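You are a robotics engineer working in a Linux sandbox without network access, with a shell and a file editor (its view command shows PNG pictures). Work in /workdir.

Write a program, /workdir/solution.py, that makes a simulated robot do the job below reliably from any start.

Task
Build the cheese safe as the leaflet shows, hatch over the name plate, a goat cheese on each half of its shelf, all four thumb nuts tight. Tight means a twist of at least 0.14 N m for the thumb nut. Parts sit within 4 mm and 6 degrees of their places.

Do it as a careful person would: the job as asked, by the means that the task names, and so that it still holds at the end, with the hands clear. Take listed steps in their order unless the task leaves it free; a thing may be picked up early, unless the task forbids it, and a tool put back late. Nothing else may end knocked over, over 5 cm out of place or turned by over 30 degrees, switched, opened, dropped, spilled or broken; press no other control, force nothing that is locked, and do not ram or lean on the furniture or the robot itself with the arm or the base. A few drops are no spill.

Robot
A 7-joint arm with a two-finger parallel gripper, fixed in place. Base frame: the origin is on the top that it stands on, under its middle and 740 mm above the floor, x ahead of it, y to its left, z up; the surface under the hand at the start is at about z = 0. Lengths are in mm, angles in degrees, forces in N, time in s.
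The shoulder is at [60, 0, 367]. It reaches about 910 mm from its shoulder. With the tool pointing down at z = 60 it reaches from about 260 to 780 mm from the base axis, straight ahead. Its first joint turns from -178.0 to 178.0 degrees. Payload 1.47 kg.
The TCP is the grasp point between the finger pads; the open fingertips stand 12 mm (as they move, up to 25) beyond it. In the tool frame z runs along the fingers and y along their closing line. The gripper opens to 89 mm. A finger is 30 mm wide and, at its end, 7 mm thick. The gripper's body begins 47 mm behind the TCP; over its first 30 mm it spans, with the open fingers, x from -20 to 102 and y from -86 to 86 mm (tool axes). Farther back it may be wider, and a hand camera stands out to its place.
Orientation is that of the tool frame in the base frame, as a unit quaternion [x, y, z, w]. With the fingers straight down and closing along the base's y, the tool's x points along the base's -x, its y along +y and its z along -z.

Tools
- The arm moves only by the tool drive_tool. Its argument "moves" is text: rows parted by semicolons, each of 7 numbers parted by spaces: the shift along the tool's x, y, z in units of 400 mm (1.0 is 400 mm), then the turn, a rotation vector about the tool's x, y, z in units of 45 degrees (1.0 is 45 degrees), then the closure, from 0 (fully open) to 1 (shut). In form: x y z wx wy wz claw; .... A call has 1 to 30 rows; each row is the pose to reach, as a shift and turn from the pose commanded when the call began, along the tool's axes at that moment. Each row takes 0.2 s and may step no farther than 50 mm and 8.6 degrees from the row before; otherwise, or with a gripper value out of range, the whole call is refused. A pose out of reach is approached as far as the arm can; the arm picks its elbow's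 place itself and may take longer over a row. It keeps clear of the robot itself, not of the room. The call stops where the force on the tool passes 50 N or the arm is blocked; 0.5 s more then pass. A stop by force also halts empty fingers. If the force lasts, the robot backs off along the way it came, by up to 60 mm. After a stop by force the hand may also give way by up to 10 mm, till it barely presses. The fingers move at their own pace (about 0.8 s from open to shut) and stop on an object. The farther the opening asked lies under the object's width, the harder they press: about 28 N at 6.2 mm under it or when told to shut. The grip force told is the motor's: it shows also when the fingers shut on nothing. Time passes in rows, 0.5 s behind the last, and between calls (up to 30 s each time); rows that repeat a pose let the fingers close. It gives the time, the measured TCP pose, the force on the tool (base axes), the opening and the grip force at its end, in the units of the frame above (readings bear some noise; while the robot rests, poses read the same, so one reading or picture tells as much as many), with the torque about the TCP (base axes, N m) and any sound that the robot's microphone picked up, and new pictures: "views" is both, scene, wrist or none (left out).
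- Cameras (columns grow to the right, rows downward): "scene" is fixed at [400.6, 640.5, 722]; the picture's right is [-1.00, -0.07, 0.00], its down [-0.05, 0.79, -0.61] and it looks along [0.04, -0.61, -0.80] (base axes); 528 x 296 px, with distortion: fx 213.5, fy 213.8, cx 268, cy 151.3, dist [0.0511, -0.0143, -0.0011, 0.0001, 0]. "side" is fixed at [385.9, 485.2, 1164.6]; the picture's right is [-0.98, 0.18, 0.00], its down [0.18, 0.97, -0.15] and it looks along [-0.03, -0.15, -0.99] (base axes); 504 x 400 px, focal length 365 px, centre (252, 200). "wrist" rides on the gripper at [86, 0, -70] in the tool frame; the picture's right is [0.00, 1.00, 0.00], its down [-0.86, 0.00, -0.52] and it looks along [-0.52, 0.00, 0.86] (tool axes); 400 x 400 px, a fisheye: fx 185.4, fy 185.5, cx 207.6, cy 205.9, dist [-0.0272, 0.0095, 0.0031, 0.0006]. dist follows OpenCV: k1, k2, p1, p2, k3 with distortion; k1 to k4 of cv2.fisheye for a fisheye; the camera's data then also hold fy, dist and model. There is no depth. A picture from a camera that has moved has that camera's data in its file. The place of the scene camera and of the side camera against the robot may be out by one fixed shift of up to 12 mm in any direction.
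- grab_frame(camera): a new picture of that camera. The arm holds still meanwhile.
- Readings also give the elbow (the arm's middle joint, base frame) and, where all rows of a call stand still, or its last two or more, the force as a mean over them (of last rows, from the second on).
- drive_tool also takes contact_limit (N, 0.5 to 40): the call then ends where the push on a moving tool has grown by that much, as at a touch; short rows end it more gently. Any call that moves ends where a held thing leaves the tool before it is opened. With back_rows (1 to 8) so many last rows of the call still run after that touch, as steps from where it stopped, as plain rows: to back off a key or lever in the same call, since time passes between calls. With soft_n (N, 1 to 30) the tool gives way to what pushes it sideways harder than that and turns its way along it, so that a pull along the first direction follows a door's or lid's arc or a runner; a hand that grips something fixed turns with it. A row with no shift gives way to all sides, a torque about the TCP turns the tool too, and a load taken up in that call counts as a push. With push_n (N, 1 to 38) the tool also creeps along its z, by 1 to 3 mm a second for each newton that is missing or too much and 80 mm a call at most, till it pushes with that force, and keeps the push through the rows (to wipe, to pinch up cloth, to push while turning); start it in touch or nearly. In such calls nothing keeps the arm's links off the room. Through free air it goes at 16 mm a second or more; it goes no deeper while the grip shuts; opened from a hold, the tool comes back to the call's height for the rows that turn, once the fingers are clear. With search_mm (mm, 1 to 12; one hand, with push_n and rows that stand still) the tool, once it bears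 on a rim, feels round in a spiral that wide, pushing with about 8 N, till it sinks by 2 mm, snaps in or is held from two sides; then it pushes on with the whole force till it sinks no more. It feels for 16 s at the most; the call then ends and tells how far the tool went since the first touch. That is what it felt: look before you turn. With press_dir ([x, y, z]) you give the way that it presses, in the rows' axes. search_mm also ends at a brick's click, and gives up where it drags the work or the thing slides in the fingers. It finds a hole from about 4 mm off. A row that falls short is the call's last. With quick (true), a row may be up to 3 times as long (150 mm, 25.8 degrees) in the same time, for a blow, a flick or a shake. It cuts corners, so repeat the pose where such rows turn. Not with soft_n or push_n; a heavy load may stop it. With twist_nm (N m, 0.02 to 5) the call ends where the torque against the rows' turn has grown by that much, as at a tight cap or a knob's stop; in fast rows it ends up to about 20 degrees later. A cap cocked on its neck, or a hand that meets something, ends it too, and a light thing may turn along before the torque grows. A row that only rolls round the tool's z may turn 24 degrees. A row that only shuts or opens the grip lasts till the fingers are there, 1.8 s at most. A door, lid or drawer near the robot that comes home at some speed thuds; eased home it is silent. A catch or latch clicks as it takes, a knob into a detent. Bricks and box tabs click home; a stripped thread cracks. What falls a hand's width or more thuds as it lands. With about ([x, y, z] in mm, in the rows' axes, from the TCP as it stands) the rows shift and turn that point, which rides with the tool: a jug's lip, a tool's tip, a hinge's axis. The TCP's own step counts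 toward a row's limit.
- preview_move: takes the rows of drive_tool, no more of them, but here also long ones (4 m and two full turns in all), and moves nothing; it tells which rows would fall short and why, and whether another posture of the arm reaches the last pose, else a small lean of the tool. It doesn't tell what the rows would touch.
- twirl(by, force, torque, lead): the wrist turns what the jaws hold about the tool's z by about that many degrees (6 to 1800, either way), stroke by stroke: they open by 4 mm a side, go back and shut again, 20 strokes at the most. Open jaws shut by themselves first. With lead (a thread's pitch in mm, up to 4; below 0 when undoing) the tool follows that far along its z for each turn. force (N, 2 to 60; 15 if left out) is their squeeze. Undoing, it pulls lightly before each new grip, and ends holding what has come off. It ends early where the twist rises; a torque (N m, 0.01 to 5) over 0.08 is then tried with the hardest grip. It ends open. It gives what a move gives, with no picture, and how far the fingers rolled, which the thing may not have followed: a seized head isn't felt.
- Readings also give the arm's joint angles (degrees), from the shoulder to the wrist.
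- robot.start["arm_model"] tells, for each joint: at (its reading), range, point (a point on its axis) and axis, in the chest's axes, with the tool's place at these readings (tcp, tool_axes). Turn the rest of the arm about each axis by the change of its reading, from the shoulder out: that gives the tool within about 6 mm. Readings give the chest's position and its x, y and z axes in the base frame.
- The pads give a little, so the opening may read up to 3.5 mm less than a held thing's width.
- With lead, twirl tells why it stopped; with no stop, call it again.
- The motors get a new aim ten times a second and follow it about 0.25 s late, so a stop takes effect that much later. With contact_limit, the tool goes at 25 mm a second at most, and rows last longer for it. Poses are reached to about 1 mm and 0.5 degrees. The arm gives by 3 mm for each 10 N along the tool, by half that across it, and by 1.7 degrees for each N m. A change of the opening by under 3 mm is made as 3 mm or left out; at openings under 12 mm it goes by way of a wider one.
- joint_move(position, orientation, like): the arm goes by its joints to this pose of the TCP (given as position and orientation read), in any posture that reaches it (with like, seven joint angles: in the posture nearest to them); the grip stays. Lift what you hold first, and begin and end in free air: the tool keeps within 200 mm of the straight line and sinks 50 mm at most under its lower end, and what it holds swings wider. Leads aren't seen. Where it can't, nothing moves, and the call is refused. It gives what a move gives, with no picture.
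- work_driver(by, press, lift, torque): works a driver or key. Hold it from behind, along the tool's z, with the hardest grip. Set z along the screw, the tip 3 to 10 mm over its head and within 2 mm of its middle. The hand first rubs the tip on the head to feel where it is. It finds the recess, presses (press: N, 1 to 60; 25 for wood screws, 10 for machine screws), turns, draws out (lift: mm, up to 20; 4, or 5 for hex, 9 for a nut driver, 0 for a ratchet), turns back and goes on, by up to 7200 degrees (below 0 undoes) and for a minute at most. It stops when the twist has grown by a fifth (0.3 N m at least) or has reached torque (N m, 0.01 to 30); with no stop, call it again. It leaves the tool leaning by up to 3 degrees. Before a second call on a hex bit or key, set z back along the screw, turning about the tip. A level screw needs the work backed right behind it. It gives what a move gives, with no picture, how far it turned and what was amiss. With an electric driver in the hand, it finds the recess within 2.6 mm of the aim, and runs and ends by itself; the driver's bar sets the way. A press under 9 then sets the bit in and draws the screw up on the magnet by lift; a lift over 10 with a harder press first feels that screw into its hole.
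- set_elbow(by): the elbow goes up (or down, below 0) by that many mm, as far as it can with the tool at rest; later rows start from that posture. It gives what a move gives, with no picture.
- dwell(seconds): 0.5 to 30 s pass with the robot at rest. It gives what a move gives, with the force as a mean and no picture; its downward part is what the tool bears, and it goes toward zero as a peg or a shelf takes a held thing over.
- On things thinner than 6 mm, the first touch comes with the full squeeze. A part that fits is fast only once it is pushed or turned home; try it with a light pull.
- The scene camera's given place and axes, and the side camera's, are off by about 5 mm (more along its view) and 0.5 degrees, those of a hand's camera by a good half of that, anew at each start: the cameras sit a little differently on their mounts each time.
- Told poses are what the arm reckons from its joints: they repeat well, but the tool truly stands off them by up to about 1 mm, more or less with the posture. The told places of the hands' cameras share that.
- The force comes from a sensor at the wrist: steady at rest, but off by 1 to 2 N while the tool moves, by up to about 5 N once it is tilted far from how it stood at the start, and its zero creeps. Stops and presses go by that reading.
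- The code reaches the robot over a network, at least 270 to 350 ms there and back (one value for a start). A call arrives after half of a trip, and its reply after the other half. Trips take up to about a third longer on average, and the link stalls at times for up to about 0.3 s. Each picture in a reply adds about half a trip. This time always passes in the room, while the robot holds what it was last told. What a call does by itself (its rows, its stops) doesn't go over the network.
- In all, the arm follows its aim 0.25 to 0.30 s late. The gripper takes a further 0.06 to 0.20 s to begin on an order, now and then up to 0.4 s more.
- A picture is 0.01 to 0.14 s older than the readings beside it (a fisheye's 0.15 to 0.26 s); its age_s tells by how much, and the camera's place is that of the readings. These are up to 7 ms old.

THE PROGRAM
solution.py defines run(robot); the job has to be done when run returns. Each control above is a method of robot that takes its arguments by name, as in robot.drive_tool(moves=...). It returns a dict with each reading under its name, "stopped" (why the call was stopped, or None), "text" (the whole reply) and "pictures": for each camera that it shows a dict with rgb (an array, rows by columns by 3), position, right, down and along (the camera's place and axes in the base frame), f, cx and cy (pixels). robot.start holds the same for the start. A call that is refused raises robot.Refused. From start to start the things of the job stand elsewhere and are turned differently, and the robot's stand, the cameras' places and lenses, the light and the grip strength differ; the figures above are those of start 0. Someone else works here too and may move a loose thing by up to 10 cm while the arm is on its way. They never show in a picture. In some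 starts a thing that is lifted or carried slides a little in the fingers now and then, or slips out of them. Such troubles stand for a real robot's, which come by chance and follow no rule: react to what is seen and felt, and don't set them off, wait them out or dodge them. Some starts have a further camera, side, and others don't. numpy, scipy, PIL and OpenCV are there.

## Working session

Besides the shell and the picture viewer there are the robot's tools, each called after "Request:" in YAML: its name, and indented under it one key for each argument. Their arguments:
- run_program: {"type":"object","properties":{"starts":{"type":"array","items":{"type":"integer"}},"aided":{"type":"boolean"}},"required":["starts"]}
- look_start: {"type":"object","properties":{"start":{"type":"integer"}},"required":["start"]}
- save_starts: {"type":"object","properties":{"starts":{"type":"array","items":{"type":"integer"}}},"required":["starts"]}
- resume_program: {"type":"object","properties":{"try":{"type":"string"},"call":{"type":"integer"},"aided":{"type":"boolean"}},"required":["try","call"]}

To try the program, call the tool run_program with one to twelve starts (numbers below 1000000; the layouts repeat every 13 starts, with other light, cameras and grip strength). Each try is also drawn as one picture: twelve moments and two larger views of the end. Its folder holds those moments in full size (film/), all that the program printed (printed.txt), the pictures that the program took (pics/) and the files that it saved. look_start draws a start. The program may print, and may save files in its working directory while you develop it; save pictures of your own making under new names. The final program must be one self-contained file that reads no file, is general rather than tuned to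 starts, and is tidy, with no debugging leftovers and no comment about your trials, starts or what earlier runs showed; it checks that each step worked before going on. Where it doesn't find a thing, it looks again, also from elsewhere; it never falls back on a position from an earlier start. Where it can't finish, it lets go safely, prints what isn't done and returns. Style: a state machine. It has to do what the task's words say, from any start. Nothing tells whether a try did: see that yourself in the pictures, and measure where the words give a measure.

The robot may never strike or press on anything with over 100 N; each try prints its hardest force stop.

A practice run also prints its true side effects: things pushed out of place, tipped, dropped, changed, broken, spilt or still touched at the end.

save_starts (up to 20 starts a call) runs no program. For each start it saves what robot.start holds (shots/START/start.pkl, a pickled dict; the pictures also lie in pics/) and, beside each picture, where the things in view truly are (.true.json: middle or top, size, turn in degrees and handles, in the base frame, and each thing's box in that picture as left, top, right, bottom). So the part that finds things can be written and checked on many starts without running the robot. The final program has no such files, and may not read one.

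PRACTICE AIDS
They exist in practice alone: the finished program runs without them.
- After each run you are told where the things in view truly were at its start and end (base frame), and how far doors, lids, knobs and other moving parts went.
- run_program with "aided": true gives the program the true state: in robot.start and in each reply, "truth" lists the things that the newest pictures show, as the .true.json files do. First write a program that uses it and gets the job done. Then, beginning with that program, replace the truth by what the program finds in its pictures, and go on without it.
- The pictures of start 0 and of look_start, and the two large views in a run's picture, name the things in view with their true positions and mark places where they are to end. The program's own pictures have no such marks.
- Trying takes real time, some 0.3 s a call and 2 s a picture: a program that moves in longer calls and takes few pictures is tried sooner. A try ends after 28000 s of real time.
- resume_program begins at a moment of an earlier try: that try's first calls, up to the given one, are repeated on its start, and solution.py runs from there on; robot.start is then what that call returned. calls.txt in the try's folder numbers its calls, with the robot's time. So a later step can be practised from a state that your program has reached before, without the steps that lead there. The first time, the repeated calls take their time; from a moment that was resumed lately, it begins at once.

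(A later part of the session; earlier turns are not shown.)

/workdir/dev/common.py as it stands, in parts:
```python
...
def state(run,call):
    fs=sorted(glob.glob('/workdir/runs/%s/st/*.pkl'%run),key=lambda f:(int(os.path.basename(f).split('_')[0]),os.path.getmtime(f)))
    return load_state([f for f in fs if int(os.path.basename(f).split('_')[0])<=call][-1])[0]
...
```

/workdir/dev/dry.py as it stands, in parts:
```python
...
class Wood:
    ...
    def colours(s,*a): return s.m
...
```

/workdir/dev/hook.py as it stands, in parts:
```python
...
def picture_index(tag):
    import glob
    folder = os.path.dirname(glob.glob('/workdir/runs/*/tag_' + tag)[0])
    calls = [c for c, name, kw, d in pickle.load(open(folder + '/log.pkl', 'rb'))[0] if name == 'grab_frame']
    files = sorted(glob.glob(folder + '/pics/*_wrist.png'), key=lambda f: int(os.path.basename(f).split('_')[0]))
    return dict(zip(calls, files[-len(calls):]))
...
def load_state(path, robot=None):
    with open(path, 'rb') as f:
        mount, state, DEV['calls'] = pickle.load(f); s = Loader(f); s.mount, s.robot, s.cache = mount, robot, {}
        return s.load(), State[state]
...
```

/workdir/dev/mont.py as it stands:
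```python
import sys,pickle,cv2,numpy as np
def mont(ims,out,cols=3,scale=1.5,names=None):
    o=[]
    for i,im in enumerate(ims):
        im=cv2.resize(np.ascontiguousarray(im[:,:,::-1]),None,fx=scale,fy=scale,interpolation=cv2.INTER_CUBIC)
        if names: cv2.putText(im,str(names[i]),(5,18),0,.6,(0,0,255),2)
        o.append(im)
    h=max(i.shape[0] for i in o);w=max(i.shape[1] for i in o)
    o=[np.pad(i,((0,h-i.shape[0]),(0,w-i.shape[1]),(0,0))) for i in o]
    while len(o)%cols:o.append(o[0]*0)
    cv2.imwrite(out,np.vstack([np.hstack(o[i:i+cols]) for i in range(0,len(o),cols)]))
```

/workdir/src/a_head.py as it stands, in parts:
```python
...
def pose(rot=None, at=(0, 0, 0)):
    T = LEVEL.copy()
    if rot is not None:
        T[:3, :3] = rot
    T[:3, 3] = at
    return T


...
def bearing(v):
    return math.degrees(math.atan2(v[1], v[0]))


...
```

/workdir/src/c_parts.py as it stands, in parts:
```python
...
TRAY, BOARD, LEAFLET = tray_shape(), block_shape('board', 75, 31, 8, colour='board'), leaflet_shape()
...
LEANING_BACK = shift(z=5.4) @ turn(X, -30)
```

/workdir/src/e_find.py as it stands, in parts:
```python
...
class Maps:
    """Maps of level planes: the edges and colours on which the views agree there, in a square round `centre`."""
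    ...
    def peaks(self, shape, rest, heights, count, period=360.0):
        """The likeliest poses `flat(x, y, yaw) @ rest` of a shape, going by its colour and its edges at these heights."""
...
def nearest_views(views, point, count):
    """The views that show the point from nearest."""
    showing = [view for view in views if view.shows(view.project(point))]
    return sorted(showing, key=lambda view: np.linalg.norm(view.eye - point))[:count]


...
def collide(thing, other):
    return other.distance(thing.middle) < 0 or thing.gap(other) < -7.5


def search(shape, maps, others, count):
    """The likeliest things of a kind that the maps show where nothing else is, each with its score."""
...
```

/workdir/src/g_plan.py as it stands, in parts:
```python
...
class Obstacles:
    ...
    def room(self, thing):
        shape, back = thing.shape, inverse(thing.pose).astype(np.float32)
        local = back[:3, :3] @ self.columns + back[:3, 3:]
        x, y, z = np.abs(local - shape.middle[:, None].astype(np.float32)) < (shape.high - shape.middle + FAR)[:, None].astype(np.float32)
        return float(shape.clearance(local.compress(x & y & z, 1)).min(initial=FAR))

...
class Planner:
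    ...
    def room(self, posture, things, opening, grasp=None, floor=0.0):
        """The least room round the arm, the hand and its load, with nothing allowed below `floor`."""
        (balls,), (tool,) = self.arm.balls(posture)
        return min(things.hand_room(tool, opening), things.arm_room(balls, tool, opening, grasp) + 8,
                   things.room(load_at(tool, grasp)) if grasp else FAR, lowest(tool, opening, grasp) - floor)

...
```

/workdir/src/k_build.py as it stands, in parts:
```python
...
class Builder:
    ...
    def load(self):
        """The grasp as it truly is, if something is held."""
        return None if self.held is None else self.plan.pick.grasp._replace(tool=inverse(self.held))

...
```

View /workdir/v/a.png

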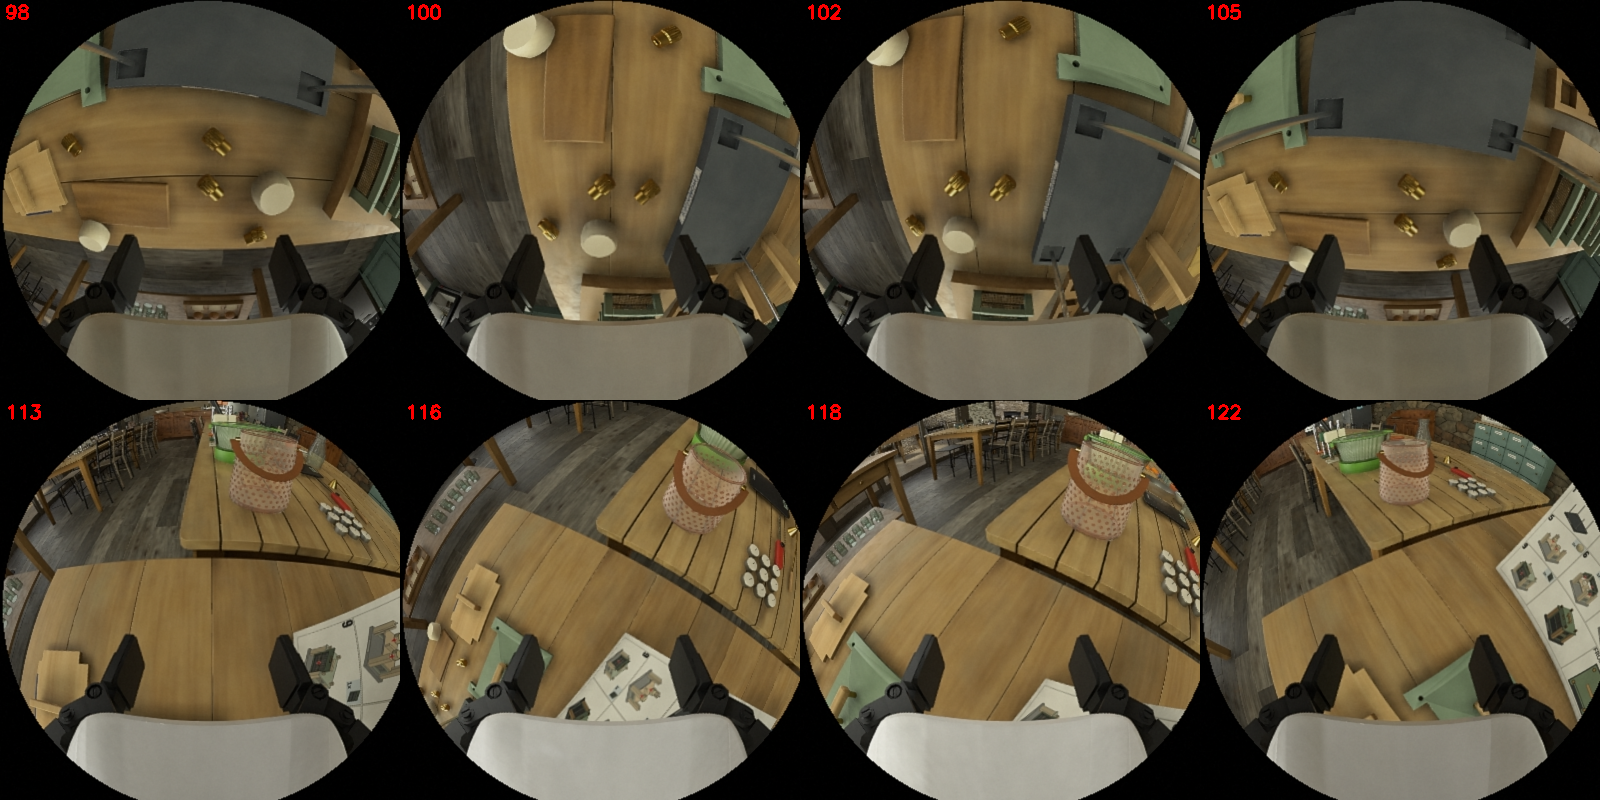

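View /workdir/runs/023_start43/film.png

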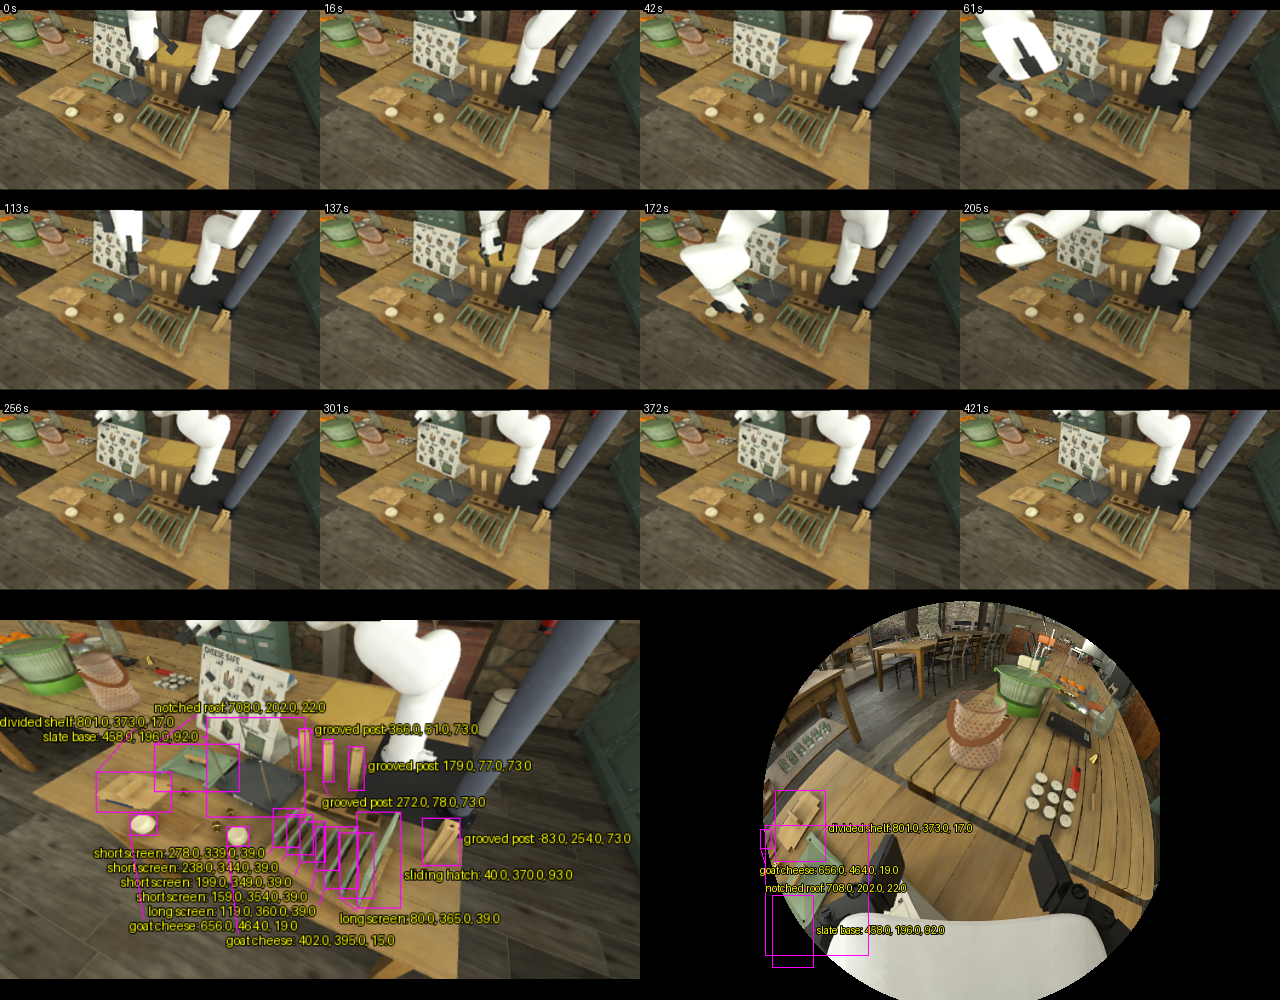

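```bash
cd /workdir && for f in runs/02[123]_*/trace.txt; do n=${f##*start}; n=${n%/*}; echo "$((n%13)) $n $(grep -m1 'fixture leaflet' $f | cut -c24-) $(grep -m1 'fixture board' $f | cut -c22-)"; done | sort -n; cat dev/viz.py
```

```text
0 26  
0 39 (1.7 1.42 1.36 1.34) (584.72 14.05) (1.33 0.94 0.83 0.83) (484.26 415.43)
1 27  
1 40 (1.63 1.2 1.25 1.31) (509.85 -339.02) (1.36 0.96 0.99 0.81) (572.26 62.33)
2 2 (1.71 1.26 1.09 0.93) (485.5 -365.59) (1.35 0.81 0.84 1.07) (667.69 59.39)
2 28  
2 41 (1.59 1.12 1.11 1.15) (485.61 -365.71) (1.29 0.86 0.89 1.05) (666.9 60.55)
3 29  
3 42 (1.48 1.19 1.06 0.97) (508.99 -345.76) (1.21 0.95 1.04 0.83) (630.43 93.62)
4 30  
4 43 (1.31 1.37 1.31 1.3) (459.86 -695.46) (1.37 0.86 0.8 0.81) (604.01 414.19)
5 31  
5 44 (1.49 1.25 1.25 1.19) (123.68 -535.03) (1.18 0.91 0.78 0.9) (454.92 -389.25)
6 32  
6 45 (1.79 1.35 1.26 0.92) (539.01 -335) (1.05 1.04 0.99 0.79) (656.26 66.21)
7 33  
7 46 (1.7 1.27 1.24 1.2) (530.58 -337.61) (1.38 0.87 0.81 0.85) (702.17 24.33)
8 34  
8 47 (1.67 1.26 0.76 0.88) (573.71 -376.48) (1.27 0.73 0.81 0.78) (703.49 21.17)
8 8 (1.76 1.37 1.03 1.02) (574.38 -375.49) (1.45 1.02 0.76 0.79) (703.27 25.71)
9 35  
9 48 (1.46 1.23 1.13 1.13) (202.43 -739.02) (1.04 1.11 0.84 0.76) (507.91 -468.14)
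10 36  
10 49 (1.66 1.27 1.25 1.26) (771.11 60.61) (1.59 1.11 0.84 0.77) (579.77 413.65)
11 11 (1.63 1.2 1.05 1.15) (530.26 -392.37) (1.17 0.8 0.75 0.76) (703.15 25.01)
11 37  
11 50 (1.58 1.12 1.02 0.84) (530.08 -390.57) (0.91 0.8 0.77 0.75) (707.23 28.18)
12 12 (1.61 1.2 1.22 0.98) (533.93 -345.25) (1.31 1 0.89 0.86) (696.82 56.24)
def overlay(view,things,scale=3,crop=None,match=True,others=None):
    im=cv2.resize(np.clip(view.rgb,0,255).astype(np.uint8),None,fx=scale,fy=scale,interpolation=cv2.INTER_CUBIC)
    pts=[]
    for t in things:
        m=Match(t,view,1.5,others if others is not None else things)
        for p,s in zip(m.pixels,m.strength):
            cv2.circle(im,tuple(np.round(((p+.5)*scale-.5)*16).astype(int).tolist()),12,(255,0,0) if s>0 else (0,0,255),-1,cv2.LINE_AA,4)
        pts+=list(m.pixels)
    if crop=='auto' and pts:
        pts=np.array(pts);lo=np.maximum(pts.min(0)-12,0).astype(int);hi=(pts.max(0)+12).astype(int);crop=(lo[0],hi[0],lo[1],hi[1])
    if crop and crop!='auto': im=im[int(crop[2]*scale):int(crop[3]*scale),int(crop[0]*scale):int(crop[1]*scale)]
    return im
```

```bash
cd /workdir && cat > dev/t50.py <<'E'
exec(open('/workdir/dev/common.py').read())
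ims=[]
for run in ('023_start43','023_start48','023_start44'):
    b=state(run,60);V=b.views;M=Maps(V,(200,0),860,4)
    c=M.colours('paper',150)[::-1];e=M.colours('paper',290)[::-1];w=M.colours('wood',0)[::-1]
    ims.append((np.dstack([c,e,w])*255).clip(0,255).astype(np.uint8))
    others=[t for t in b.room.things if t.shape not in (LEAFLET,BOARD)]
    print(run,[(round(s,2),t.pose[:2,3].round(),round(bearing(t.pose[:3,0]))) for s,t in search(LEAFLET,M,others,6)])
    print('   raw',[(round(s,2),t.pose[:2,3].round(),round(bearing(t.pose[:3,0])),[o.shape.name for o in others if collide(t,o)]) for s,t in M.peaks(LEAFLET,LEANING_BACK,[5,267],5)])
b=state('023_start43',60)
ims+=[v.rgb.clip(0,255).astype(np.uint8) for v in nearest_views(b.views,np.array([650,-50,130.]),3)]
mont([cv2.resize(i,(432,432)) for i in ims],'v/a.png',3,1)
E
python dev/t50.py
```

```text
023_start43 [(0.68, array([ 478., -694.]), 0), (0.68, array([ 462., -694.]), 0), (0.68, array([ 494., -694.]), 0), (0.67, array([ 522., -694.]), 0), (0.67, array([ 438., -694.]), 0), (0.66, array([722.,  50.]), 173)]
   raw [(0.68, array([ 478., -694.]), 0, []), (0.68, array([ 462., -694.]), 0, []), (0.68, array([ 494., -694.]), 0, []), (0.67, array([ 522., -694.]), 0, []), (0.67, array([ 438., -694.]), 0, [])]Traceback (most recent call last):
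  File "/workdir/dev/t50.py", line 5, in <module>
    c=M.colours('paper',150)[::-1];e=M.colours('paper',290)[::-1];w=M.colours('wood',0)[::-1]
      ~~~~~~~~~~~~~~~~~~~~~~^^^^^^
TypeError: 'float' object is not subscriptable
```

```bash
cd /workdir && cat >> dev/common.py <<'E'
def first(run,name,k=0):
    fs=sorted(glob.glob('/workdir/runs/%s/st/*_%s.pkl'%(run,name)),key=lambda f:int(os.path.basename(f).split('_')[0]))
    return load_state(fs[k])[0]
E
sed -i "s/b=state(run,60)/b=first(run,'INSPECT')/" dev/t50.py; python dev/t50.py
```

```text
023_start43 [(0.68, array([ 478., -694.]), 0), (0.68, array([ 462., -694.]), 0), (0.68, array([ 494., -694.]), 0), (0.67, array([ 522., -694.]), 0), (0.67, array([ 438., -694.]), 0), (0.66, array([722.,  50.]), 173)]
   raw [(0.68, array([ 478., -694.]), 0, []), (0.68, array([ 462., -694.]), 0, []), (0.68, array([ 494., -694.]), 0, []), (0.67, array([ 522., -694.]), 0, []), (0.67, array([ 438., -694.]), 0, [])]
023_start48 [(0.7, array([ 202., -734.]), 87), (0.66, array([ 202., -662.]), 89), (0.66, array([ 598., -278.]), -89), (0.64, array([ 202., -690.]), 89), (0.63, array([ 598., -410.]), -89), (0.63, array([ 598., -442.]), -89)]
   raw [(0.7, array([ 202., -734.]), 87, []), (0.66, array([ 202., -662.]), 89, []), (0.66, array([ 598., -278.]), -89, []), (0.64, array([ 202., -690.]), 89, []), (0.63, array([ 598., -410.]), -89, [])]
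023_start44 [(0.83, array([ 122., -526.]), 89), (0.68, array([ 122., -586.]), 89), (0.67, array([ 122., -570.]), 89), (0.64, array([ 122., -630.]), 89), (0.64, array([ 122., -650.]), 89), (0.62, array([ 122., -466.]), 89)]
   raw [(0.83, array([ 122., -526.]), 89, []), (0.68, array([ 122., -586.]), 89, []), (0.67, array([ 122., -570.]), 89, []), (0.64, array([ 122., -630.]), 89, []), (0.64, array([ 122., -650.]), 89, [])]
```

View /workdir/v/a.png

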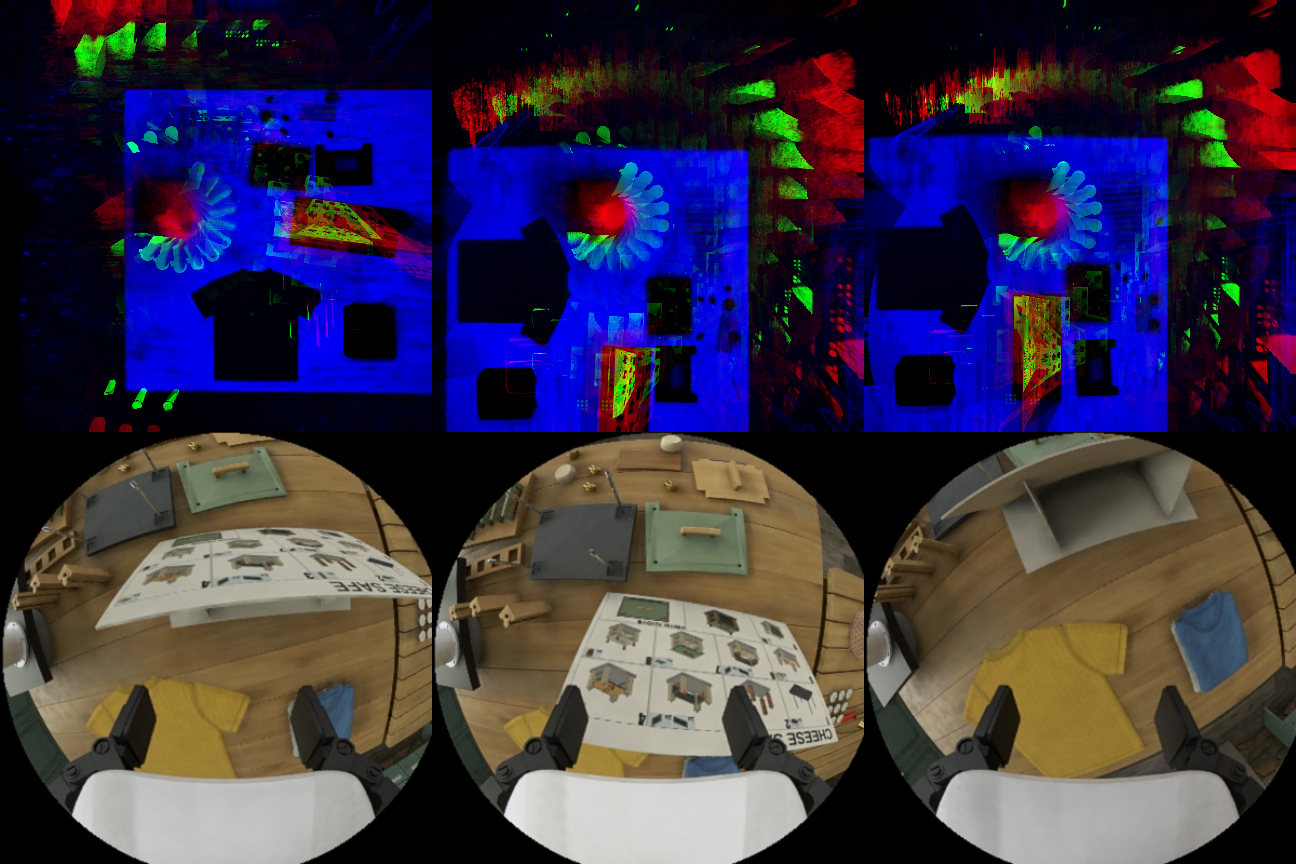

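```bash
cd /workdir && cat > dev/t51.py <<'E'
import pickle,glob,numpy as np
np.set_printoptions(precision=0,suppress=True,linewidth=200)
for r in sorted(glob.glob('/workdir/runs/023_*')):
    L=pickle.load(open(r+'/log.pkl','rb'))[0];last=None;seen=set()
    for c,n,kw,d in L:
        if isinstance(d,str):
            key=tuple(np.round(kw.get('like',[0])))
            if key not in seen: print(r[-7:],c,n,d[:40],'from',np.array(last['joint angles']),np.array(last['position']),'to',np.array(kw.get('like',[0])),np.array(kw.get('position',[0])))
            seen.add(key)
        elif 'joint angles' in d:
            if n=='joint_move' and not d['stopped'] and np.abs(np.array(d['joint angles'])-kw['like']).max()>8: print(r[-7:],c,'OFF',np.array(d['joint angles']),np.array(kw['like']))
            last=d
E
python dev/t51.py | head -70; for n in 39 40 41 45 46 47 48 49 50; do echo == $n; grep '^[a-z]' runs/023_start$n/trace.txt | cut -c1-90 | uniq -c; done
```

```text
start39 77 OFF [116. -54.  11. 109. -58. -13. 134.] [117. -54.  12. 111. -45. -12. 121.]
start39 84 joint_move it found no way there; nothing moved from [104. -43.  29.  97.  -4.  34.  -2.] [-304.  172.  912.] to [100. -21.  19.  92. -17.  51. -39.] [-172.  439.  782.]
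start39 86 joint_move it found no way there; nothing moved from [105. -43.  29.  97.  -4.  34.  -2.] [-304.  172.  912.] to [ 72. -47.  20. 115.  -7.  40.  47.] [ -2. 383. 786.]
start39 88 joint_move it found no way there; nothing moved from [105. -43.  29.  97.  -4.  34.  -2.] [-304.  172.  912.] to [ 61. -17.   9. 100.  -3.  31. -15.] [242. 521. 746.]
start39 93 joint_move it found no way there; nothing moved from [ 88. -38.  21.  92.   1.  40. -24.] [-160.  309.  933.] to [ 81. -42.  14. 110.  -0.  36. -25.] [-21. 396. 819.]
start39 255 OFF [ 24.  -2.  10. 104.   1.  46.  10.] [ 34.  -3.   0. 105.   0.  46.  10.]
start39 423 OFF [ 19.   1.   8. 121.   0.  58. -93.] [ 27.   1.  -0. 121.   0.  58. -93.]
start39 476 OFF [ 72.   1. -24. 131.  27.  50.  76.] [ 63.   1. -14. 130.  27.  51.  76.]
start40 139 OFF [ 62.   4.   9. 128.  -1.  48. -26.] [ 71.   5.   0. 128.  -0.  48. -27.]
start40 245 OFF [  81.    2.   12.  132.   -0.   46. -147.] [  92.    2.    0.  131.    0.   47. -147.]
start40 247 OFF [ 80.   2.  13. 132.  -1.  46. -56.] [ 92.   2.   0. 131.  -0.  47. -57.]
start40 250 OFF [ 79.   2.  14. 131.  -1.  48.  62.] [ 93.   2.  -0. 131.  -0.  48.  62.]
start40 329 OFF [  85.    3.   16.  130.   -1.   47. -139.] [ 100.    3.    0.  130.   -0.   47. -140.]
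start40 331 OFF [ 85.   3.  16. 130.  -1.  47. -48.] [100.   3.  -0. 130.   0.  47. -50.]
start40 334 OFF [ 85.   3.  15. 129.  -1.  48. -18.] [100.   3.   0. 129.   0.  48. -19.]
start40 381 OFF [ 72.   9.  -8. 156. 149. -31. -27.] [ 80.   9. -17. 155. 151. -30. -30.]
start41 198 OFF [   3.    0.   -8.  112.    0.   68. -140.] [  -5.    1.    0.  112.    0.   68. -140.]
start41 244 OFF [ 22.   1. -14. 110.   0.  69.   3.] [  7.   1.   1. 110.  -0.  69.   3.]
start41 422 joint_move it found no way there; nothing moved from [  19.   58.    4.   40.   -3.   82. -128.] [717. 249. 255.] to [ 12.  45.   1.  29.  -2.  71. -76.] [797. 159. 551.]
start41 516 OFF [ 79.   4.   6. 125.   6.  51.  81.] [ 93.   4.  -8. 125.   8.  51.  80.]
start41 553 OFF [ 78.   5.   5. 125.   9.  52.  78.] [ 91.   5.  -7. 125.  11.  52.  77.]
start41 708 OFF [ 39.   0.  -7. 116.  -2.  29. -18.] [ 30.   0.   2. 116.  -2.  30. -18.]
start41 855 OFF [ 52.  -1.  14. 131.   0.  50. -54.] [ 65.  -1.   0. 131.  -0.  50. -54.]
start41 857 OFF [  51.   -1.   14.  131.    0.   50. -145.] [  65.   -1.    0.  131.   -0.   50. -144.]
start41 860 OFF [ 50.   0.  16. 130.   0.  49. -62.] [ 58.   0.   7. 130.   0.  49. -63.]
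start41 861 OFF [ 49.   2.  16. 130.  -0.  49.  20.] [ 65.   2.  -0. 129.   0.  49.  20.]
start42 233 joint_move it found no way there; nothing moved from [-68. -17.  -2. 136.   6. 102. 118.] [ 151. -172.  328.] to [-73. -41.  -0. 147.   0.  75. 106.] [ 139. -260.  356.]
start44 135 OFF [ 11. -17.   1. 158.  84.  -9. -47.] [ 13. -16.  -1. 156.  93. -10. -56.]
start44 209 joint_move it found no way there; nothing moved from [-102.  -24.    8.  134. -123.  -32.  -58.] [ 193. -414.  446.] to [-93. -17.   5. 128. -81.   5. -35.] [ 132. -549.  534.]
start44 211 joint_move it found no way there; nothing moved from [-102.  -24.    8.  134. -123.  -32.  -58.] [ 193. -414.  446.] to [-93. -17.   5. 127. -81.   5. -34.] [ 133. -550.  536.]
start44 215 joint_move it found no way there; nothing moved from [-102.  -24.    8.  134. -123.  -32.  -58.] [ 193. -414.  446.] to [-66. -21.   4. 132. -90.  -9. -14.] [ 397. -401.  524.]
start45 214 joint_move it found no way there; nothing moved from [63. -1. 44. 92. -8. 85. 99.] [-55. 474. 490.] to [ 45. -26.  46.  91.  17.  94.  87.] [-74. 394. 590.]
start45 576 OFF [ -13.    6.   -8.   98.   -0.   37. -149.] [ -21.    6.    0.   98.   -2.   37. -149.]
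start45 768 OFF [  34.    4.  -15.  113.  166.  -58. -110.] [  43.    4.  -25.  113.  167.  -58. -111.]
start46 90 OFF [ 30.   1. -14. 111.  -0.  29. -43.] [ 15.   1.   1. 111.  -1.  30. -43.]
start46 234 OFF [ 21.  -3.   9. 157.   0.  46.  -1.] [ 29.  -3.  -0. 157.  -0.  46.  -1.]
start47 67 OFF [ 53.  -2. -12. 126.  -2.  37.  -8.] [ 41.  -2.   0. 126.  -1.  37.  -9.]
start47 121 OFF [-82.  -3. -12. 157. -17.  44. 160.] [-94.  -3.   0. 157. -16.  43. 160.]
start47 123 OFF [-78.  -3. -17. 158. -18.  43.  71.] [-88.  -3.  -6. 157. -17.  43.  70.]
start47 195 joint_move it found no way there; nothing moved from [ 63.  -1.  44.  89. -11.  81.  98.] [-51. 500. 528.] to [ 44. -26.  46.  84.  10.  87.  85.] [-69. 420. 667.]
start47 315 OFF [-14.   3.  11. 130.  -1.  47. -92.] [ -3.   3.  -0. 130.   0.  47. -93.]
start47 418 OFF [ 64.   0.   8. 133.  -0.  47.  36.] [ 72.   0.  -0. 133.  -0.  47.  36.]
start48 64 OFF [ 10.  -1.  12. 130.  -2.  55. -83.] [ -2.  -1.  24. 130.  -2.  55. -83.]
start48 98 OFF [-13.   2. -26. 134.  88. -28. -35.] [-21.   2. -18. 134.  87. -27. -35.]
start48 150 joint_move it found no way there; nothing moved from [-90. -40.  -3. 145.   8.  93.  28.] [  89. -200.  355.] to [-69. -22.  -2. 130.  10.  88.  32.] [ 195. -263.  370.]
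start48 397 OFF [-89.   4. -10. 151.   2.  25. -40.] [-100.    4.    0.  151.   -0.   25.  -39.]
start48 442 OFF [-94.   5.  -8. 150.   1.  25. -43.] [-103.    5.    0.  150.   -0.   25.  -42.]
start48 666 OFF [ 24.   2. -15. 136.   1.  23. -51.] [  9.   2.   0. 136.  -1.  23. -50.]
start48 843 joint_move it found no way there; nothing moved from [ 63.  -1.  44.  88. -12.  81.  99.] [-50. 501. 529.] to [ 44. -26.  46.  84.  10.  87.  85.] [-68. 421. 667.]
start48 906 OFF [  14.   -2.   17.  130.   -7.   49. -107.] [   1.   -3.   31.  130.   -6.   49. -108.]
start48 910 OFF [-87.   3.   8. 153.  -0.  24. -78.] [-78.   2.  -0. 153.   0.  24. -78.]
start49 26 OFF [-108.   -3.  -10.  118.   -1.   68.    3.] [-117.   -3.   -1.  118.   -1.   68.    3.]
start49 70 OFF [  42.    4.  -10.  134.    1.   42. -118.] [  32.    4.   -0.  134.    0.   42. -118.]
start49 185 OFF [ 37.  -4.   9. 139.   1.  46. -75.] [ 46.  -5.  -0. 139.  -0.  46. -74.]
start49 289 OFF [ 38.   2.  10. 132.  13.  42. -72.] [ 51.   2.  -4. 132.  14.  42. -73.]
start49 445 OFF [-98.  -0. -10. 156.  -0.  24. -47.] [-107.   -0.   -0.  157.    0.   24.  -47.]
start49 494 OFF [ -44.   -2.    0.  112.   40.   82. -100.] [ -33.   -3.  -10.  113.   40.   82. -100.]
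start49 512 OFF [ -11.    3.  -18.  126.   11.   57. -126.] [ -21.    3.   -7.  126.   11.   57. -125.]
start49 517 OFF [ -12.    0.  -14.  128.    4.   53. -118.] [ -24.    0.   -2.  128.    4.   53. -118.]
start49 696 joint_move it found no way there; nothing moved from [ 63.  -1.  44.  89. -12.  81.  99.] [-51. 501. 529.] to [ 45. -26.  46.  84.  10.  87.  85.] [-68. 421. 668.]
start49 857 joint_move it found no way there; nothing moved from [ 41.   3.  48.  72.  -8.  58. 131.] [110. 605. 710.] to [ 30. -23.  49.  76.  16.  75. 111.] [-13. 487. 746.]
start49 921 OFF [-36.  62.   8.  74.   7. -15. -14.] [-35.  61.   3.  74.  -5. -15.   1.]
start49 1006 joint_move it found no way there; nothing moved from [ 36.   3.  48.  73.  -8.  58. 131.] [164. 596. 711.] to [ 25. -23.  49.  76.  17.  74. 111.] [ 30. 492. 746.]
start50 68 OFF [ 62.  -2.  14. 142.   0.  40.  16.] [ 76.  -2.  -0. 142.  -0.  41.  16.]
start50 70 OFF [ 59.  -2.  17. 142.   1.  40. 105.] [ 76.  -2.   0. 142.   0.  41. 106.]
start50 518 OFF [-114.    3.   17.  149.   52.   56. -135.] [-128.    3.   31.  148.   51.   55. -135.]
start50 539 joint_move it found no way there; nothing moved from [-22.  -8. -26. 173.  20.  15. -26.] [ 236. -170.  103.] to [-17.   9. -17. 165.  48. -19. -83.] [ 262. -289.  123.]
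start50 541 joint_move it found no way there; nothing moved from [-22.  -8. -26. 173.  20.  15. -26.] [ 237. -171.  103.] to [-14.  14. -19. 166.  60. -26. -92.] [ 217. -301.  123.]
== 39
      3 inspect: a move was refused: it found no way there; nothing moved
      1 inspect: the arm was blocked (arm near the robot's body); the commanded pose is now the me
      1 recover: the arm fell short
      1 inspect: a move was refused: it found no way there; nothing moved
      1 inspect: the arm was blocked (hand on the robot's body); the commanded pose is now the mea
      1 no part of this step can be taken
      1 skipped front right post
      7 carry: the base is not where it was
      1 no part of this step can be taken
      1 skipped roof
      1 grasp: stopped in row 9: the held thing left the tool; the commanded pose is now the measu
      1 no part of this step can be taken
      1 skipped front right nut
      1 skipped back right nut
      1 skipped back left nut
      1 the cheese safe is built
== 40
      3 grasp: no free way for the arm
      1 locate: the post cannot be taken as it lies
      1 no part of this step can be taken
      1 skipped back left post
      5 carry: the base is not where it was
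      1 grasp: the roof is not where it was
      1 carry: the base is not where it was
      1 no part of this step can be taken
      1 skipped roof
      1 no part of this step can be taken
      1 skipped front left nut
      1 skipped back right nut
      1 skipped back left nut
      1 insert: stopped in row 3: the force on the tool changed by as much as was asked; the comma
      1 the cheese safe is built
== 41
      4 carry: the base is not where it was
      1 carry: a move was refused: it found no way there; nothing moved
      1 carry: the base is not where it was
      1 carry: a move was refused: it found no way there; nothing moved
      1 no part of this step can be taken
      1 skipped roof
      1 grasp: stopped in row 9: the force on the tool passed its limit at 68 N (the readings are 
      4 insert: the nut does not go in
      1 locate: the nut cannot be taken as it lies
      1 no part of this step can be taken
      1 skipped front left nut
      1 skipped front right nut
      1 skipped back left nut
      1 the cheese safe is built
== 45
      1 survey: a move was refused: it found no way there; nothing moved
      7 carry: the base is not where it was
      1 no part of this step can be taken
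      1 skipped roof
      1 locate: the nut cannot be taken as it lies
      1 carry: the nut cannot go to its place as it is held
      1 not done: front left nut, front right nut, back right nut, back left nut, hatch
== 46
     18 carry: no free way for the arm
      1 not done: back right post, back left post, roof, front left nut, front right nut, back rig
== 47
      1 survey: a move was refused: it found no way there; nothing moved
      1 insert: stopped in row 5: the force on the tool changed by as much as was asked; the comma
      7 carry: the base is not where it was
      1 no part of this step can be taken
      1 skipped roof
      1 carry: stopped in row 22: the held thing left the tool; the commanded pose is now the meas
      1 locate: the nut cannot be taken as it lies
      1 no part of this step can be taken
      1 skipped front left nut
      1 skipped front right nut
      1 skipped back right nut
      1 skipped back left nut
      1 the cheese safe is built
== 48
      1 carry: a move was refused: it found no way there; nothing moved
      7 carry: the base is not where it was
      1 no part of this step can be taken
      1 skipped roof
      6 carry: the nut cannot go to its place as it is held
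      1 locate: the nut cannot be taken as it lies
      1 check: the front left nut is not in its place
      1 the nut is lost from sight
      1 survey: a move was refused: it found no way there; nothing moved
      5 carry: the nut cannot go to its place as it is held
      1 not done: front left nut, front right nut, back right nut, back left nut, hatch
== 49
      7 carry: the base is not where it was
      1 no part of this step can be taken
      1 skipped roof
      1 check: the front left nut is not in its place
      1 the nut is lost from sight
      3 survey: a move was refused: it found no way there; nothing moved
      1 not done: front left nut, front right nut, back right nut, back left nut, hatch
== 50
      5 carry: the base is not where it was
      1 grasp: the roof is not where it was
      1 carry: the base is not where it was
      1 no part of this step can be taken
      1 skipped roof
      4 carry: the nut cannot go to its place as it is held
     11 carry: a move was refused: it found no way there; nothing moved
      1 not done: front left nut, front right nut, back right nut, back left nut, hatch
```

```bash
cd /workdir && grep -h 'twirl\|twist\|nut at\|placed nut' runs/023_start{39,40,41,47,48,49}/trace.txt | cut -c1-420 | head -60
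```

```text
  [586] nut at 4.3 (1 0.8 5.2)
  [587] twirl (452.99 248.38 220.27) (33.9 10.3 -2.7 122.1 3.7 52.5 159.8) (force: [0.1, 0.3, 0.4] mean force: [0.18, 0.39, 0.07] wrist_torque: [-0.03, 0.0, 0.01] opening: 29.0 finger_force: 0.0 hardest press of base, trunk or arm so far: 234 N stops so far: 2 fingers rolled: 1210.0 strokes: 7)
  [588] twirl (452.55 248.72 216.59) (29.8 10.3 1.6 123 2.5 51 151.2) (force: [0.1, 0.8, 0.4] mean force: [0.02, 0.74, 0.45] wrist_torque: [-0.1, 0.0, 0.02] opening: 29.0 finger_force: 0.1 hardest press of base, trunk or arm so far: 234 N stops so far: 2 fingers rolled: 1070.0 strokes: 7)
  [590] twist 19.5 27.7 (-0.1 -0.4 -0.1 0.05 -0.01 0)
  [591] twist 19.5 27.8 (-0.1 -0.3 -0.1 0.03 0.01 0.01)
  [592] twist 19.5 27.7 (-0.2 -0.3 -0.1 0.04 -0.01 0)
  [593] twist 19.5 27.6 (0.2 0.3 -0.1 -0.03 -0.21 0)
  [596] placed nut 0.44 (-1.32 -1.39 -0.4 0.2 -0.15 -0.05)
  [622] nut at 2.1 (0.3 1.1 3.1)
  [623] twirl (396.15 -30.3 216.17) (-64.8 -30 58.5 152.4 40.5 49.9 175.4) (force: [-0.2, 0.2, 0.0] mean force: [0.05, 0.41, 0.01] wrist_torque: [0.0, -0.06, 0.01] opening: 29.7 finger_force: 0.0 fingers rolled: 1160.0 strokes: 7)
  [625] twist 19.5 27.9 (1 0.2 0 -0.21 0.15 0)
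  [626] twist 19.5 27.9 (-0.2 -0.1 0.3 -0.07 0.08 -0.01)
  [627] twist 19.5 27.5 (-0.4 0.2 -0.1 -0.09 0.05 -0.01)
  [628] twist 19.5 27.5 (-0.5 0.6 0.8 -0.03 0.03 0.02)
  [631] placed nut 0.53 (0.59 -2.78 -2.48 -0.15 -0.26 -0.04)
  [639] placed nut 0.54 (0.25 -0.19 -0.07 -0.43 0.26 -0.01)
  [838] nut at 2.9 (0.5 0.4 3.2)
  [839] twirl (326.07 6.37 222.35) (2 -32.1 -1.4 164.5 0.7 48.5 -11.3) (force: [0.5, -0.1, 0.1] mean force: [0.44, 0.0, 0.09] wrist_torque: [0.01, 0.09, 0.04] opening: 28.8 finger_force: 0.1 stops so far: 1, the hardest at 68 N fingers rolled: 1020.0 strokes: 7)
  [840] twirl (326.02 8.6 220.08) (-16.3 -34.2 19.1 165.1 15.7 48.5 107.6) (force: [0.5, -0.3, 0.0] mean force: [0.54, -0.23, 0.06] wrist_torque: [0.05, 0.1, 0.03] opening: 28.8 finger_force: 0.1 stops so far: 1, the hardest at 68 N fingers rolled: 1031.0 strokes: 7)
  [841] stopped twirl the twist at the wrist rose to the torque asked for
  [841] twirl (326.07 6.31 219.35) (18 -33.8 -19 165.1 -12.6 48 6) (force: [0.3, -0.2, -0.1] mean force: [0.41, -0.1, 0.02] wrist_torque: [0.03, 0.07, 0.03] opening: 29.2 finger_force: 0.0 stops so far: 1, the hardest at 68 N fingers rolled: 214.0 strokes: 4 stopped: the twist at the wrist rose to the torque asked for)
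  [843] twist 19.1 26.8 (0 -0.2 0 -0.05 0.01 0.26)
  [846] placed nut 0.5 (0.41 0.56 -2.37 0.13 -0.06 0.07)
  [755] nut at -0.2 (0.5 0.3 3.3)
  [756] stopped twirl the grip shut on nothing
  [756] twirl (345.92 -440.98 223.13) (-39.7 18.9 -18.5 111.4 6.7 51.7 -21.4) (force: [0.6, 0.2, 0.1] mean force: [0.55, 0.22, 0.0] wrist_torque: [-0.04, 0.08, 0.02] opening: 0.0 finger_force: 17.2 heard: thud fingers rolled: 310.0 strokes: 2 stopped: the grip shut on nothing)
  [758] twist 0 17.1 (-0.1 -0.1 0.1 0.02 -0.02 -0.01)
  [759] twist 0 17.4 (-0.5 0 0.1 -0.01 -0.07 0.01)
  [760] twist 0 17.3 (-0.2 0.3 0.1 -0.03 -0.03 0)
  [761] twist 0 17 (-0.2 0 0.2 0.01 -0.03 0)
  [764] placed nut 0.06 (-2.12 1.67 -0.52 -0.11 -0.11 0.04)
  [768] placed nut 0.04 (-1.56 2.29 -0.82 -0.13 -0.05 0)
  [609] nut at 6.1 (0.3 0.1 3.4)
  [610] stopped twirl the grip shut on nothing
  [610] twirl (486.41 -29.15 219.55) (-3.5 1.7 -2 134.1 6.2 45.1 -27.4) (force: [0.1, 0.1, 0.5] mean force: [0.24, 0.02, 0.58] wrist_torque: [-0.04, 0.0, -0.01] opening: 0.0 finger_force: 22.6 fingers rolled: 250.0 strokes: 2 stopped: the grip shut on nothing)
  [612] twist 0 22.9 (-0.2 -0.4 0.1 0.07 -0.03 -0.01)
  [613] twist 0 22.4 (-0.1 -0.4 0.1 0.05 -0.01 -0.01)
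  [614] twist 0 22.8 (0.2 -0.5 0.2 0.08 0.03 0.01)
  [615] twist 0 23 (-0.1 -0.5 0.2 0.07 -0.01 0)
  [618] placed nut 0 (-0 0 0 0 0 0)
  [622] placed nut 0.02 (0.67 -1.55 1.48 0.17 0.1 0.03)
```

```bash
cd /workdir && for n in 49 50; do echo == $n; awk '/skipped roof/{f=1} f' runs/023_start$n/trace.txt | grep -v '^[A-Z]' | cut -c1-175 | head -48; done
```

```text
== 49
skipped roof
  [501] refind nut 0.71 (282 105.5 10.9) (0.4 1.4)
  [501] plan nut None cost 4.7 (-20.99 -8.2 14 -77.61 54.31 -54.31) (474 -180 10)
  [505] last look 0.79 (1 2.1)
  [508] grip 28.8 27.8 (0.2 -0.3 0.6 0.06 -0.02 0)
  [513] in hand 0.6 (-3.26 -0.1 3.25 -0.27 3.16 0.25) 28.8 (0.52 0.51 0.52 0.58 0.6 0.54 0.48 0.53 0.14)
  [515] in hand 0.64 (-4.14 0.24 3.79 -0.35 6.3 0.23) 28.8 (0.63 0.64 0.59 0.61 0.12 0.57 0.62 0.59 0.1)
  [518] in hand 0.63 (-4.68 0.26 4.31 -0.29 5.97 0.22) 28.8 (0.63 0.62 0.63 0.63 0.11 0.59 0.57 0.58 0.13)
  [520] in hand 0.66 (-4.95 0.3 4.72 -0.11 5.8 0.04) 28.8 (0.66 0.66 0.62 0.61 0.12 0.59 0.6 0.6 0.1)
  [533] rest True -4.2 (0.8 -0.4 2.7)
  [533] seat True height -4.2 (0.31 -0.16 -0.01 -0.27 -0.57 0) (0.8 -0.4 2.7)
  [540] refind nut 0.62 (459.4 -172.5 10.9) (7.4 30)
  [540] plan nut None cost 5.3 (-19.93 0 33.04 0 145 -0) (460 -180 0)
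  [545] last look 0.73 (0.8 2)
  [548] grip 19.6 28 (-0.3 0.2 -0.3 -0.02 -0.07 -0.01)
  [556] in hand 0.66 (0.5 -0.45 -0.31 0.12 4.48 0.18) 19.6 (0.65 0.66 0.37 0.62 0.59 0.61 0.57 0.41 0.23)
  [558] in hand 0.66 (-3 -0.36 2.54 -0.07 3.38 0.26) 19.6 (0.61 0.51 0.52 0.66 0.06 0.44 0.44 0.41 0.09)
  [560] in hand 0.76 (-4.95 -0.05 4.22 -0.35 4.74 0.23) 19.6 (0.76 0.76 0.75 0.73 0.76 0.61 0.66 0.54 0.22)
  [569] rest True -0 (-0.3 -0.2 1.3)
  [569] seat True height -0.0 (0.11 0.01 -0.09 0 -0.2 -0.01) (-0.3 -0.2 1.3)
  [577] refind nut 0.55 (463.1 -181.8 13.1) (3.7 115.5)
  [577] plan nut front left nut cost 0.4 (0 0 41 180 0 0) (487 -30 175)
  [582] last look 0.7 (1.8 32.8)
  [585] grip 19.2 27.9 (-0.2 0.5 0.1 -0.09 -0.01 0)
  [589] in hand 0.66 (-0.9 0.04 -0.27 -0.07 -2.57 0) 19.2 (0.66 0.65 0.65 0.64 0.09 0.33 0.61 0.63 0.13)
  [589] carrier 0.87 (-0.33 0.14 -0.05 0 0.05 -0.05)
  [591] in hand 0.68 (-1.01 -0.02 -0.02 -0.01 -3.63 0.01) 19.2 (0.68 0.64 0.68 0.65 0.09 0.62 0.6 0.62 0.16)
  [591] carrier 0.86 (-0.12 -0.19 -0.38 -0.07 -0.04 0.08)
  [609] nut at 6.1 (0.3 0.1 3.4)
  [609] seat True height 6.1 (0.27 0.19 0 0.27 -0.31 -0) (0.3 0.1 3.4)
  [610] stopped twirl the grip shut on nothing
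  [610] twirl (486.41 -29.15 219.55) (-3.5 1.7 -2 134.1 6.2 45.1 -27.4) (force: [0.1, 0.1, 0.5] mean force: [0.24, 0.02, 0.58] wrist_torque: [-0.04, 0.0, -0.01] opening: 0.0 f
  [612] twist 0 22.9 (-0.2 -0.4 0.1 0.07 -0.03 -0.01)
  [613] twist 0 22.4 (-0.1 -0.4 0.1 0.05 -0.01 -0.01)
  [614] twist 0 22.8 (0.2 -0.5 0.2 0.08 0.03 0.01)
  [615] twist 0 23 (-0.1 -0.5 0.2 0.07 -0.01 0)
  [618] placed nut 0 (-0 0 0 0 0 0)
  [622] placed nut 0.02 (0.67 -1.55 1.48 0.17 0.1 0.03)
check: the front left nut is not in its place
  [627] refind base 0.81 (429.2 62 94.3) (0.3 0.1)
  [633] refind base 0.78 (429.4 62.3 94.2) (0.6 0.1)
  [633] refind nut 0.15 (494.9 -32.9 184.7) (22.6 124.2)
the nut is lost from sight
survey: a move was refused: it found no way there; nothing moved
  [757] leads nut ((0.12 (1073 -339 10)) (0.11 (1073 136 10)) (0.11 (1073 -427 10)) (0.1 (1073 -307 10)) (0.1 (1073 -457 10)) (0.11 (1073 -404 10)) (0.1 (1073 66 10)))
  [763] refind nut 0.3 (1085.3 -501.2 10.1) (175.7 64.8)
  [770] refind nut 0.34 (1085.8 110.7 9.3) (46.7 86.3)
  [775] refind nut 0.32 (1084.7 -586.7 10) (147.9 81.7)
== 50
skipped roof
  [482] refind nut 0.45 (590 -119.9 9.4) (2.2 1.8)
  [482] plan nut None cost 4.6 (-21.49 -0 24.37 -147.44 -0.01 -103.24) (210 -310 10)
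  [487] last look 0.54 (0.3 4.4)
  [490] grip 19.2 28.4 (0.2 -0.1 0.1 0 -0.01 0)
  [497] in hand 0.33 (-2.4 0.26 2.32 -0.12 -1.02 0.06) 19.2 (0.32 0.32 0.33 0.33 0.19 0.28 0.22 0.21 0.15)
  [499] in hand 0.45 (-3.51 0.08 3.71 -0.04 14.76 0.04) 19.2 (0.35 0.31 0.34 0.34 0.28 0.32 0.45 0.25 0.23)
carry: the nut cannot go to its place as it is held
  [503] in hand 0.66 (-2.91 -0.08 3.3 0.03 24.17 0.05) 19.2 (0.42 0.54 0.39 0.56 0.55 0.5 0.66 0.29 0.27)
carry: the nut cannot go to its place as it is held
  [506] in hand 0.67 (-1.94 0.08 4.15 -0.09 34.38 -0.03) 19.2 (0.67 0.62 0.56 0.48 0.53 0.45 0.67 0.36 0.4)
carry: the nut cannot go to its place as it is held
  [510] in hand 0.16 (-2.56 -0.14 13.02 0.03 34.25 -0.07) 19.2 (0.01 0.06 -0.01 0.1 0.04 0.15 0.01 -0.05 0.16)
  [512] in hand 0.21 (-4.23 -0.27 12.8 0.17 25.86 0.06) 19.2 (0.19 0.12 0.17 0.17 0.11 0.18 0.05 0.21 -0.04)
  [514] in hand 0.19 (-4.24 -0.18 12.62 0.21 26.36 0.24) 19.2 (0.19 0.12 0 0.16 0.11 0.04 0.07 0.05 -0.04)
  [516] in hand 0.2 (-7.81 0.58 9.13 -0.32 13 0.05) 19.2 (0.13 0.12 0.11 0.16 0.11 0.08 0.05 0.2 -0.04)
  [520] in hand 0.3 (-9.28 0.35 7.41 -0.17 2.36 0.22) 19.2 (0.27 0.27 0.28 0.23 0.15 0.27 0.11 0.3 0.09)
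  [522] in hand 0.54 (-7.85 -0.01 9.42 0.04 -4.54 0.44) 19.2 (0.41 0.29 0.48 0.33 0.3 0.53 0.27 0.54 0.32)
  [524] in hand 0.69 (-7.85 -0.12 9.76 0.13 -5.11 0.57) 19.2 (0.69 0.66 0.69 0.67 0.55 0.68 0.4 0.66 0.63)
  [526] in hand 0.74 (-7.42 -0.16 10.51 0.14 -8.5 0.67) 19.2 (0.73 0.68 0.74 0.69 0.49 0.7 0.47 0.72 0.62)
  [528] in hand 0.72 (-8.99 -0.23 13.55 0.2 -11.7 0.79) 19.2 (0.7 0.69 0.7 0.72 0.7 0.7 0.6 0.69 0.65)
carry: the nut cannot go to its place as it is held
  [536] in hand 0.56 (-10.17 -0.24 16.52 0.16 -17.59 0.79) 19.2 (0.56 0.54 0.55 0.53 0.4 0.56 0.47 0.06 0.05)
carry: a move was refused: it found no way there; nothing moved
carry: a move was refused: it found no way there; nothing moved
carry: a move was refused: it found no way there; nothing moved
carry: a move was refused: it found no way there; nothing moved
carry: a move was refused: it found no way there; nothing moved
carry: a move was refused: it found no way there; nothing moved
carry: a move was refused: it found no way there; nothing moved
carry: a move was refused: it found no way there; nothing moved
carry: a move was refused: it found no way there; nothing moved
carry: a move was refused: it found no way there; nothing moved
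carry: a move was refused: it found no way there; nothing moved
not done: front left nut, front right nut, back right nut, back left nut, hatch
```

```bash
cd /workdir && cat > dev/crop.py <<'E'
# crops round the fingers: crop.py RUN calls...
exec(open('/workdir/dev/common.py').read())
ims=[];lab=[]
for a in sys.argv[1:]:
    if 'start' in a: tag=glob.glob('/workdir/runs/%s/tag_*'%a)[0].split('tag_')[1];I=picture_index(tag);run=a;continue
    c=min(I,key=lambda k:abs(k-int(a)));ims.append(cv2.resize(cv2.imread(I[c])[170:300,140:275,::-1],None,fx=2,fy=2,interpolation=cv2.INTER_CUBIC));lab.append(run[-2:]+':%d'%c)
mont(ims,'/workdir/v/a.png',6,1,lab)
E
python dev/crop.py 023_start49 505 513 520 540 545 556 560 577 582 589 591 618 023_start50 487 497 499 503 506 510 516 524 528 536
```

```text
(no output)
```

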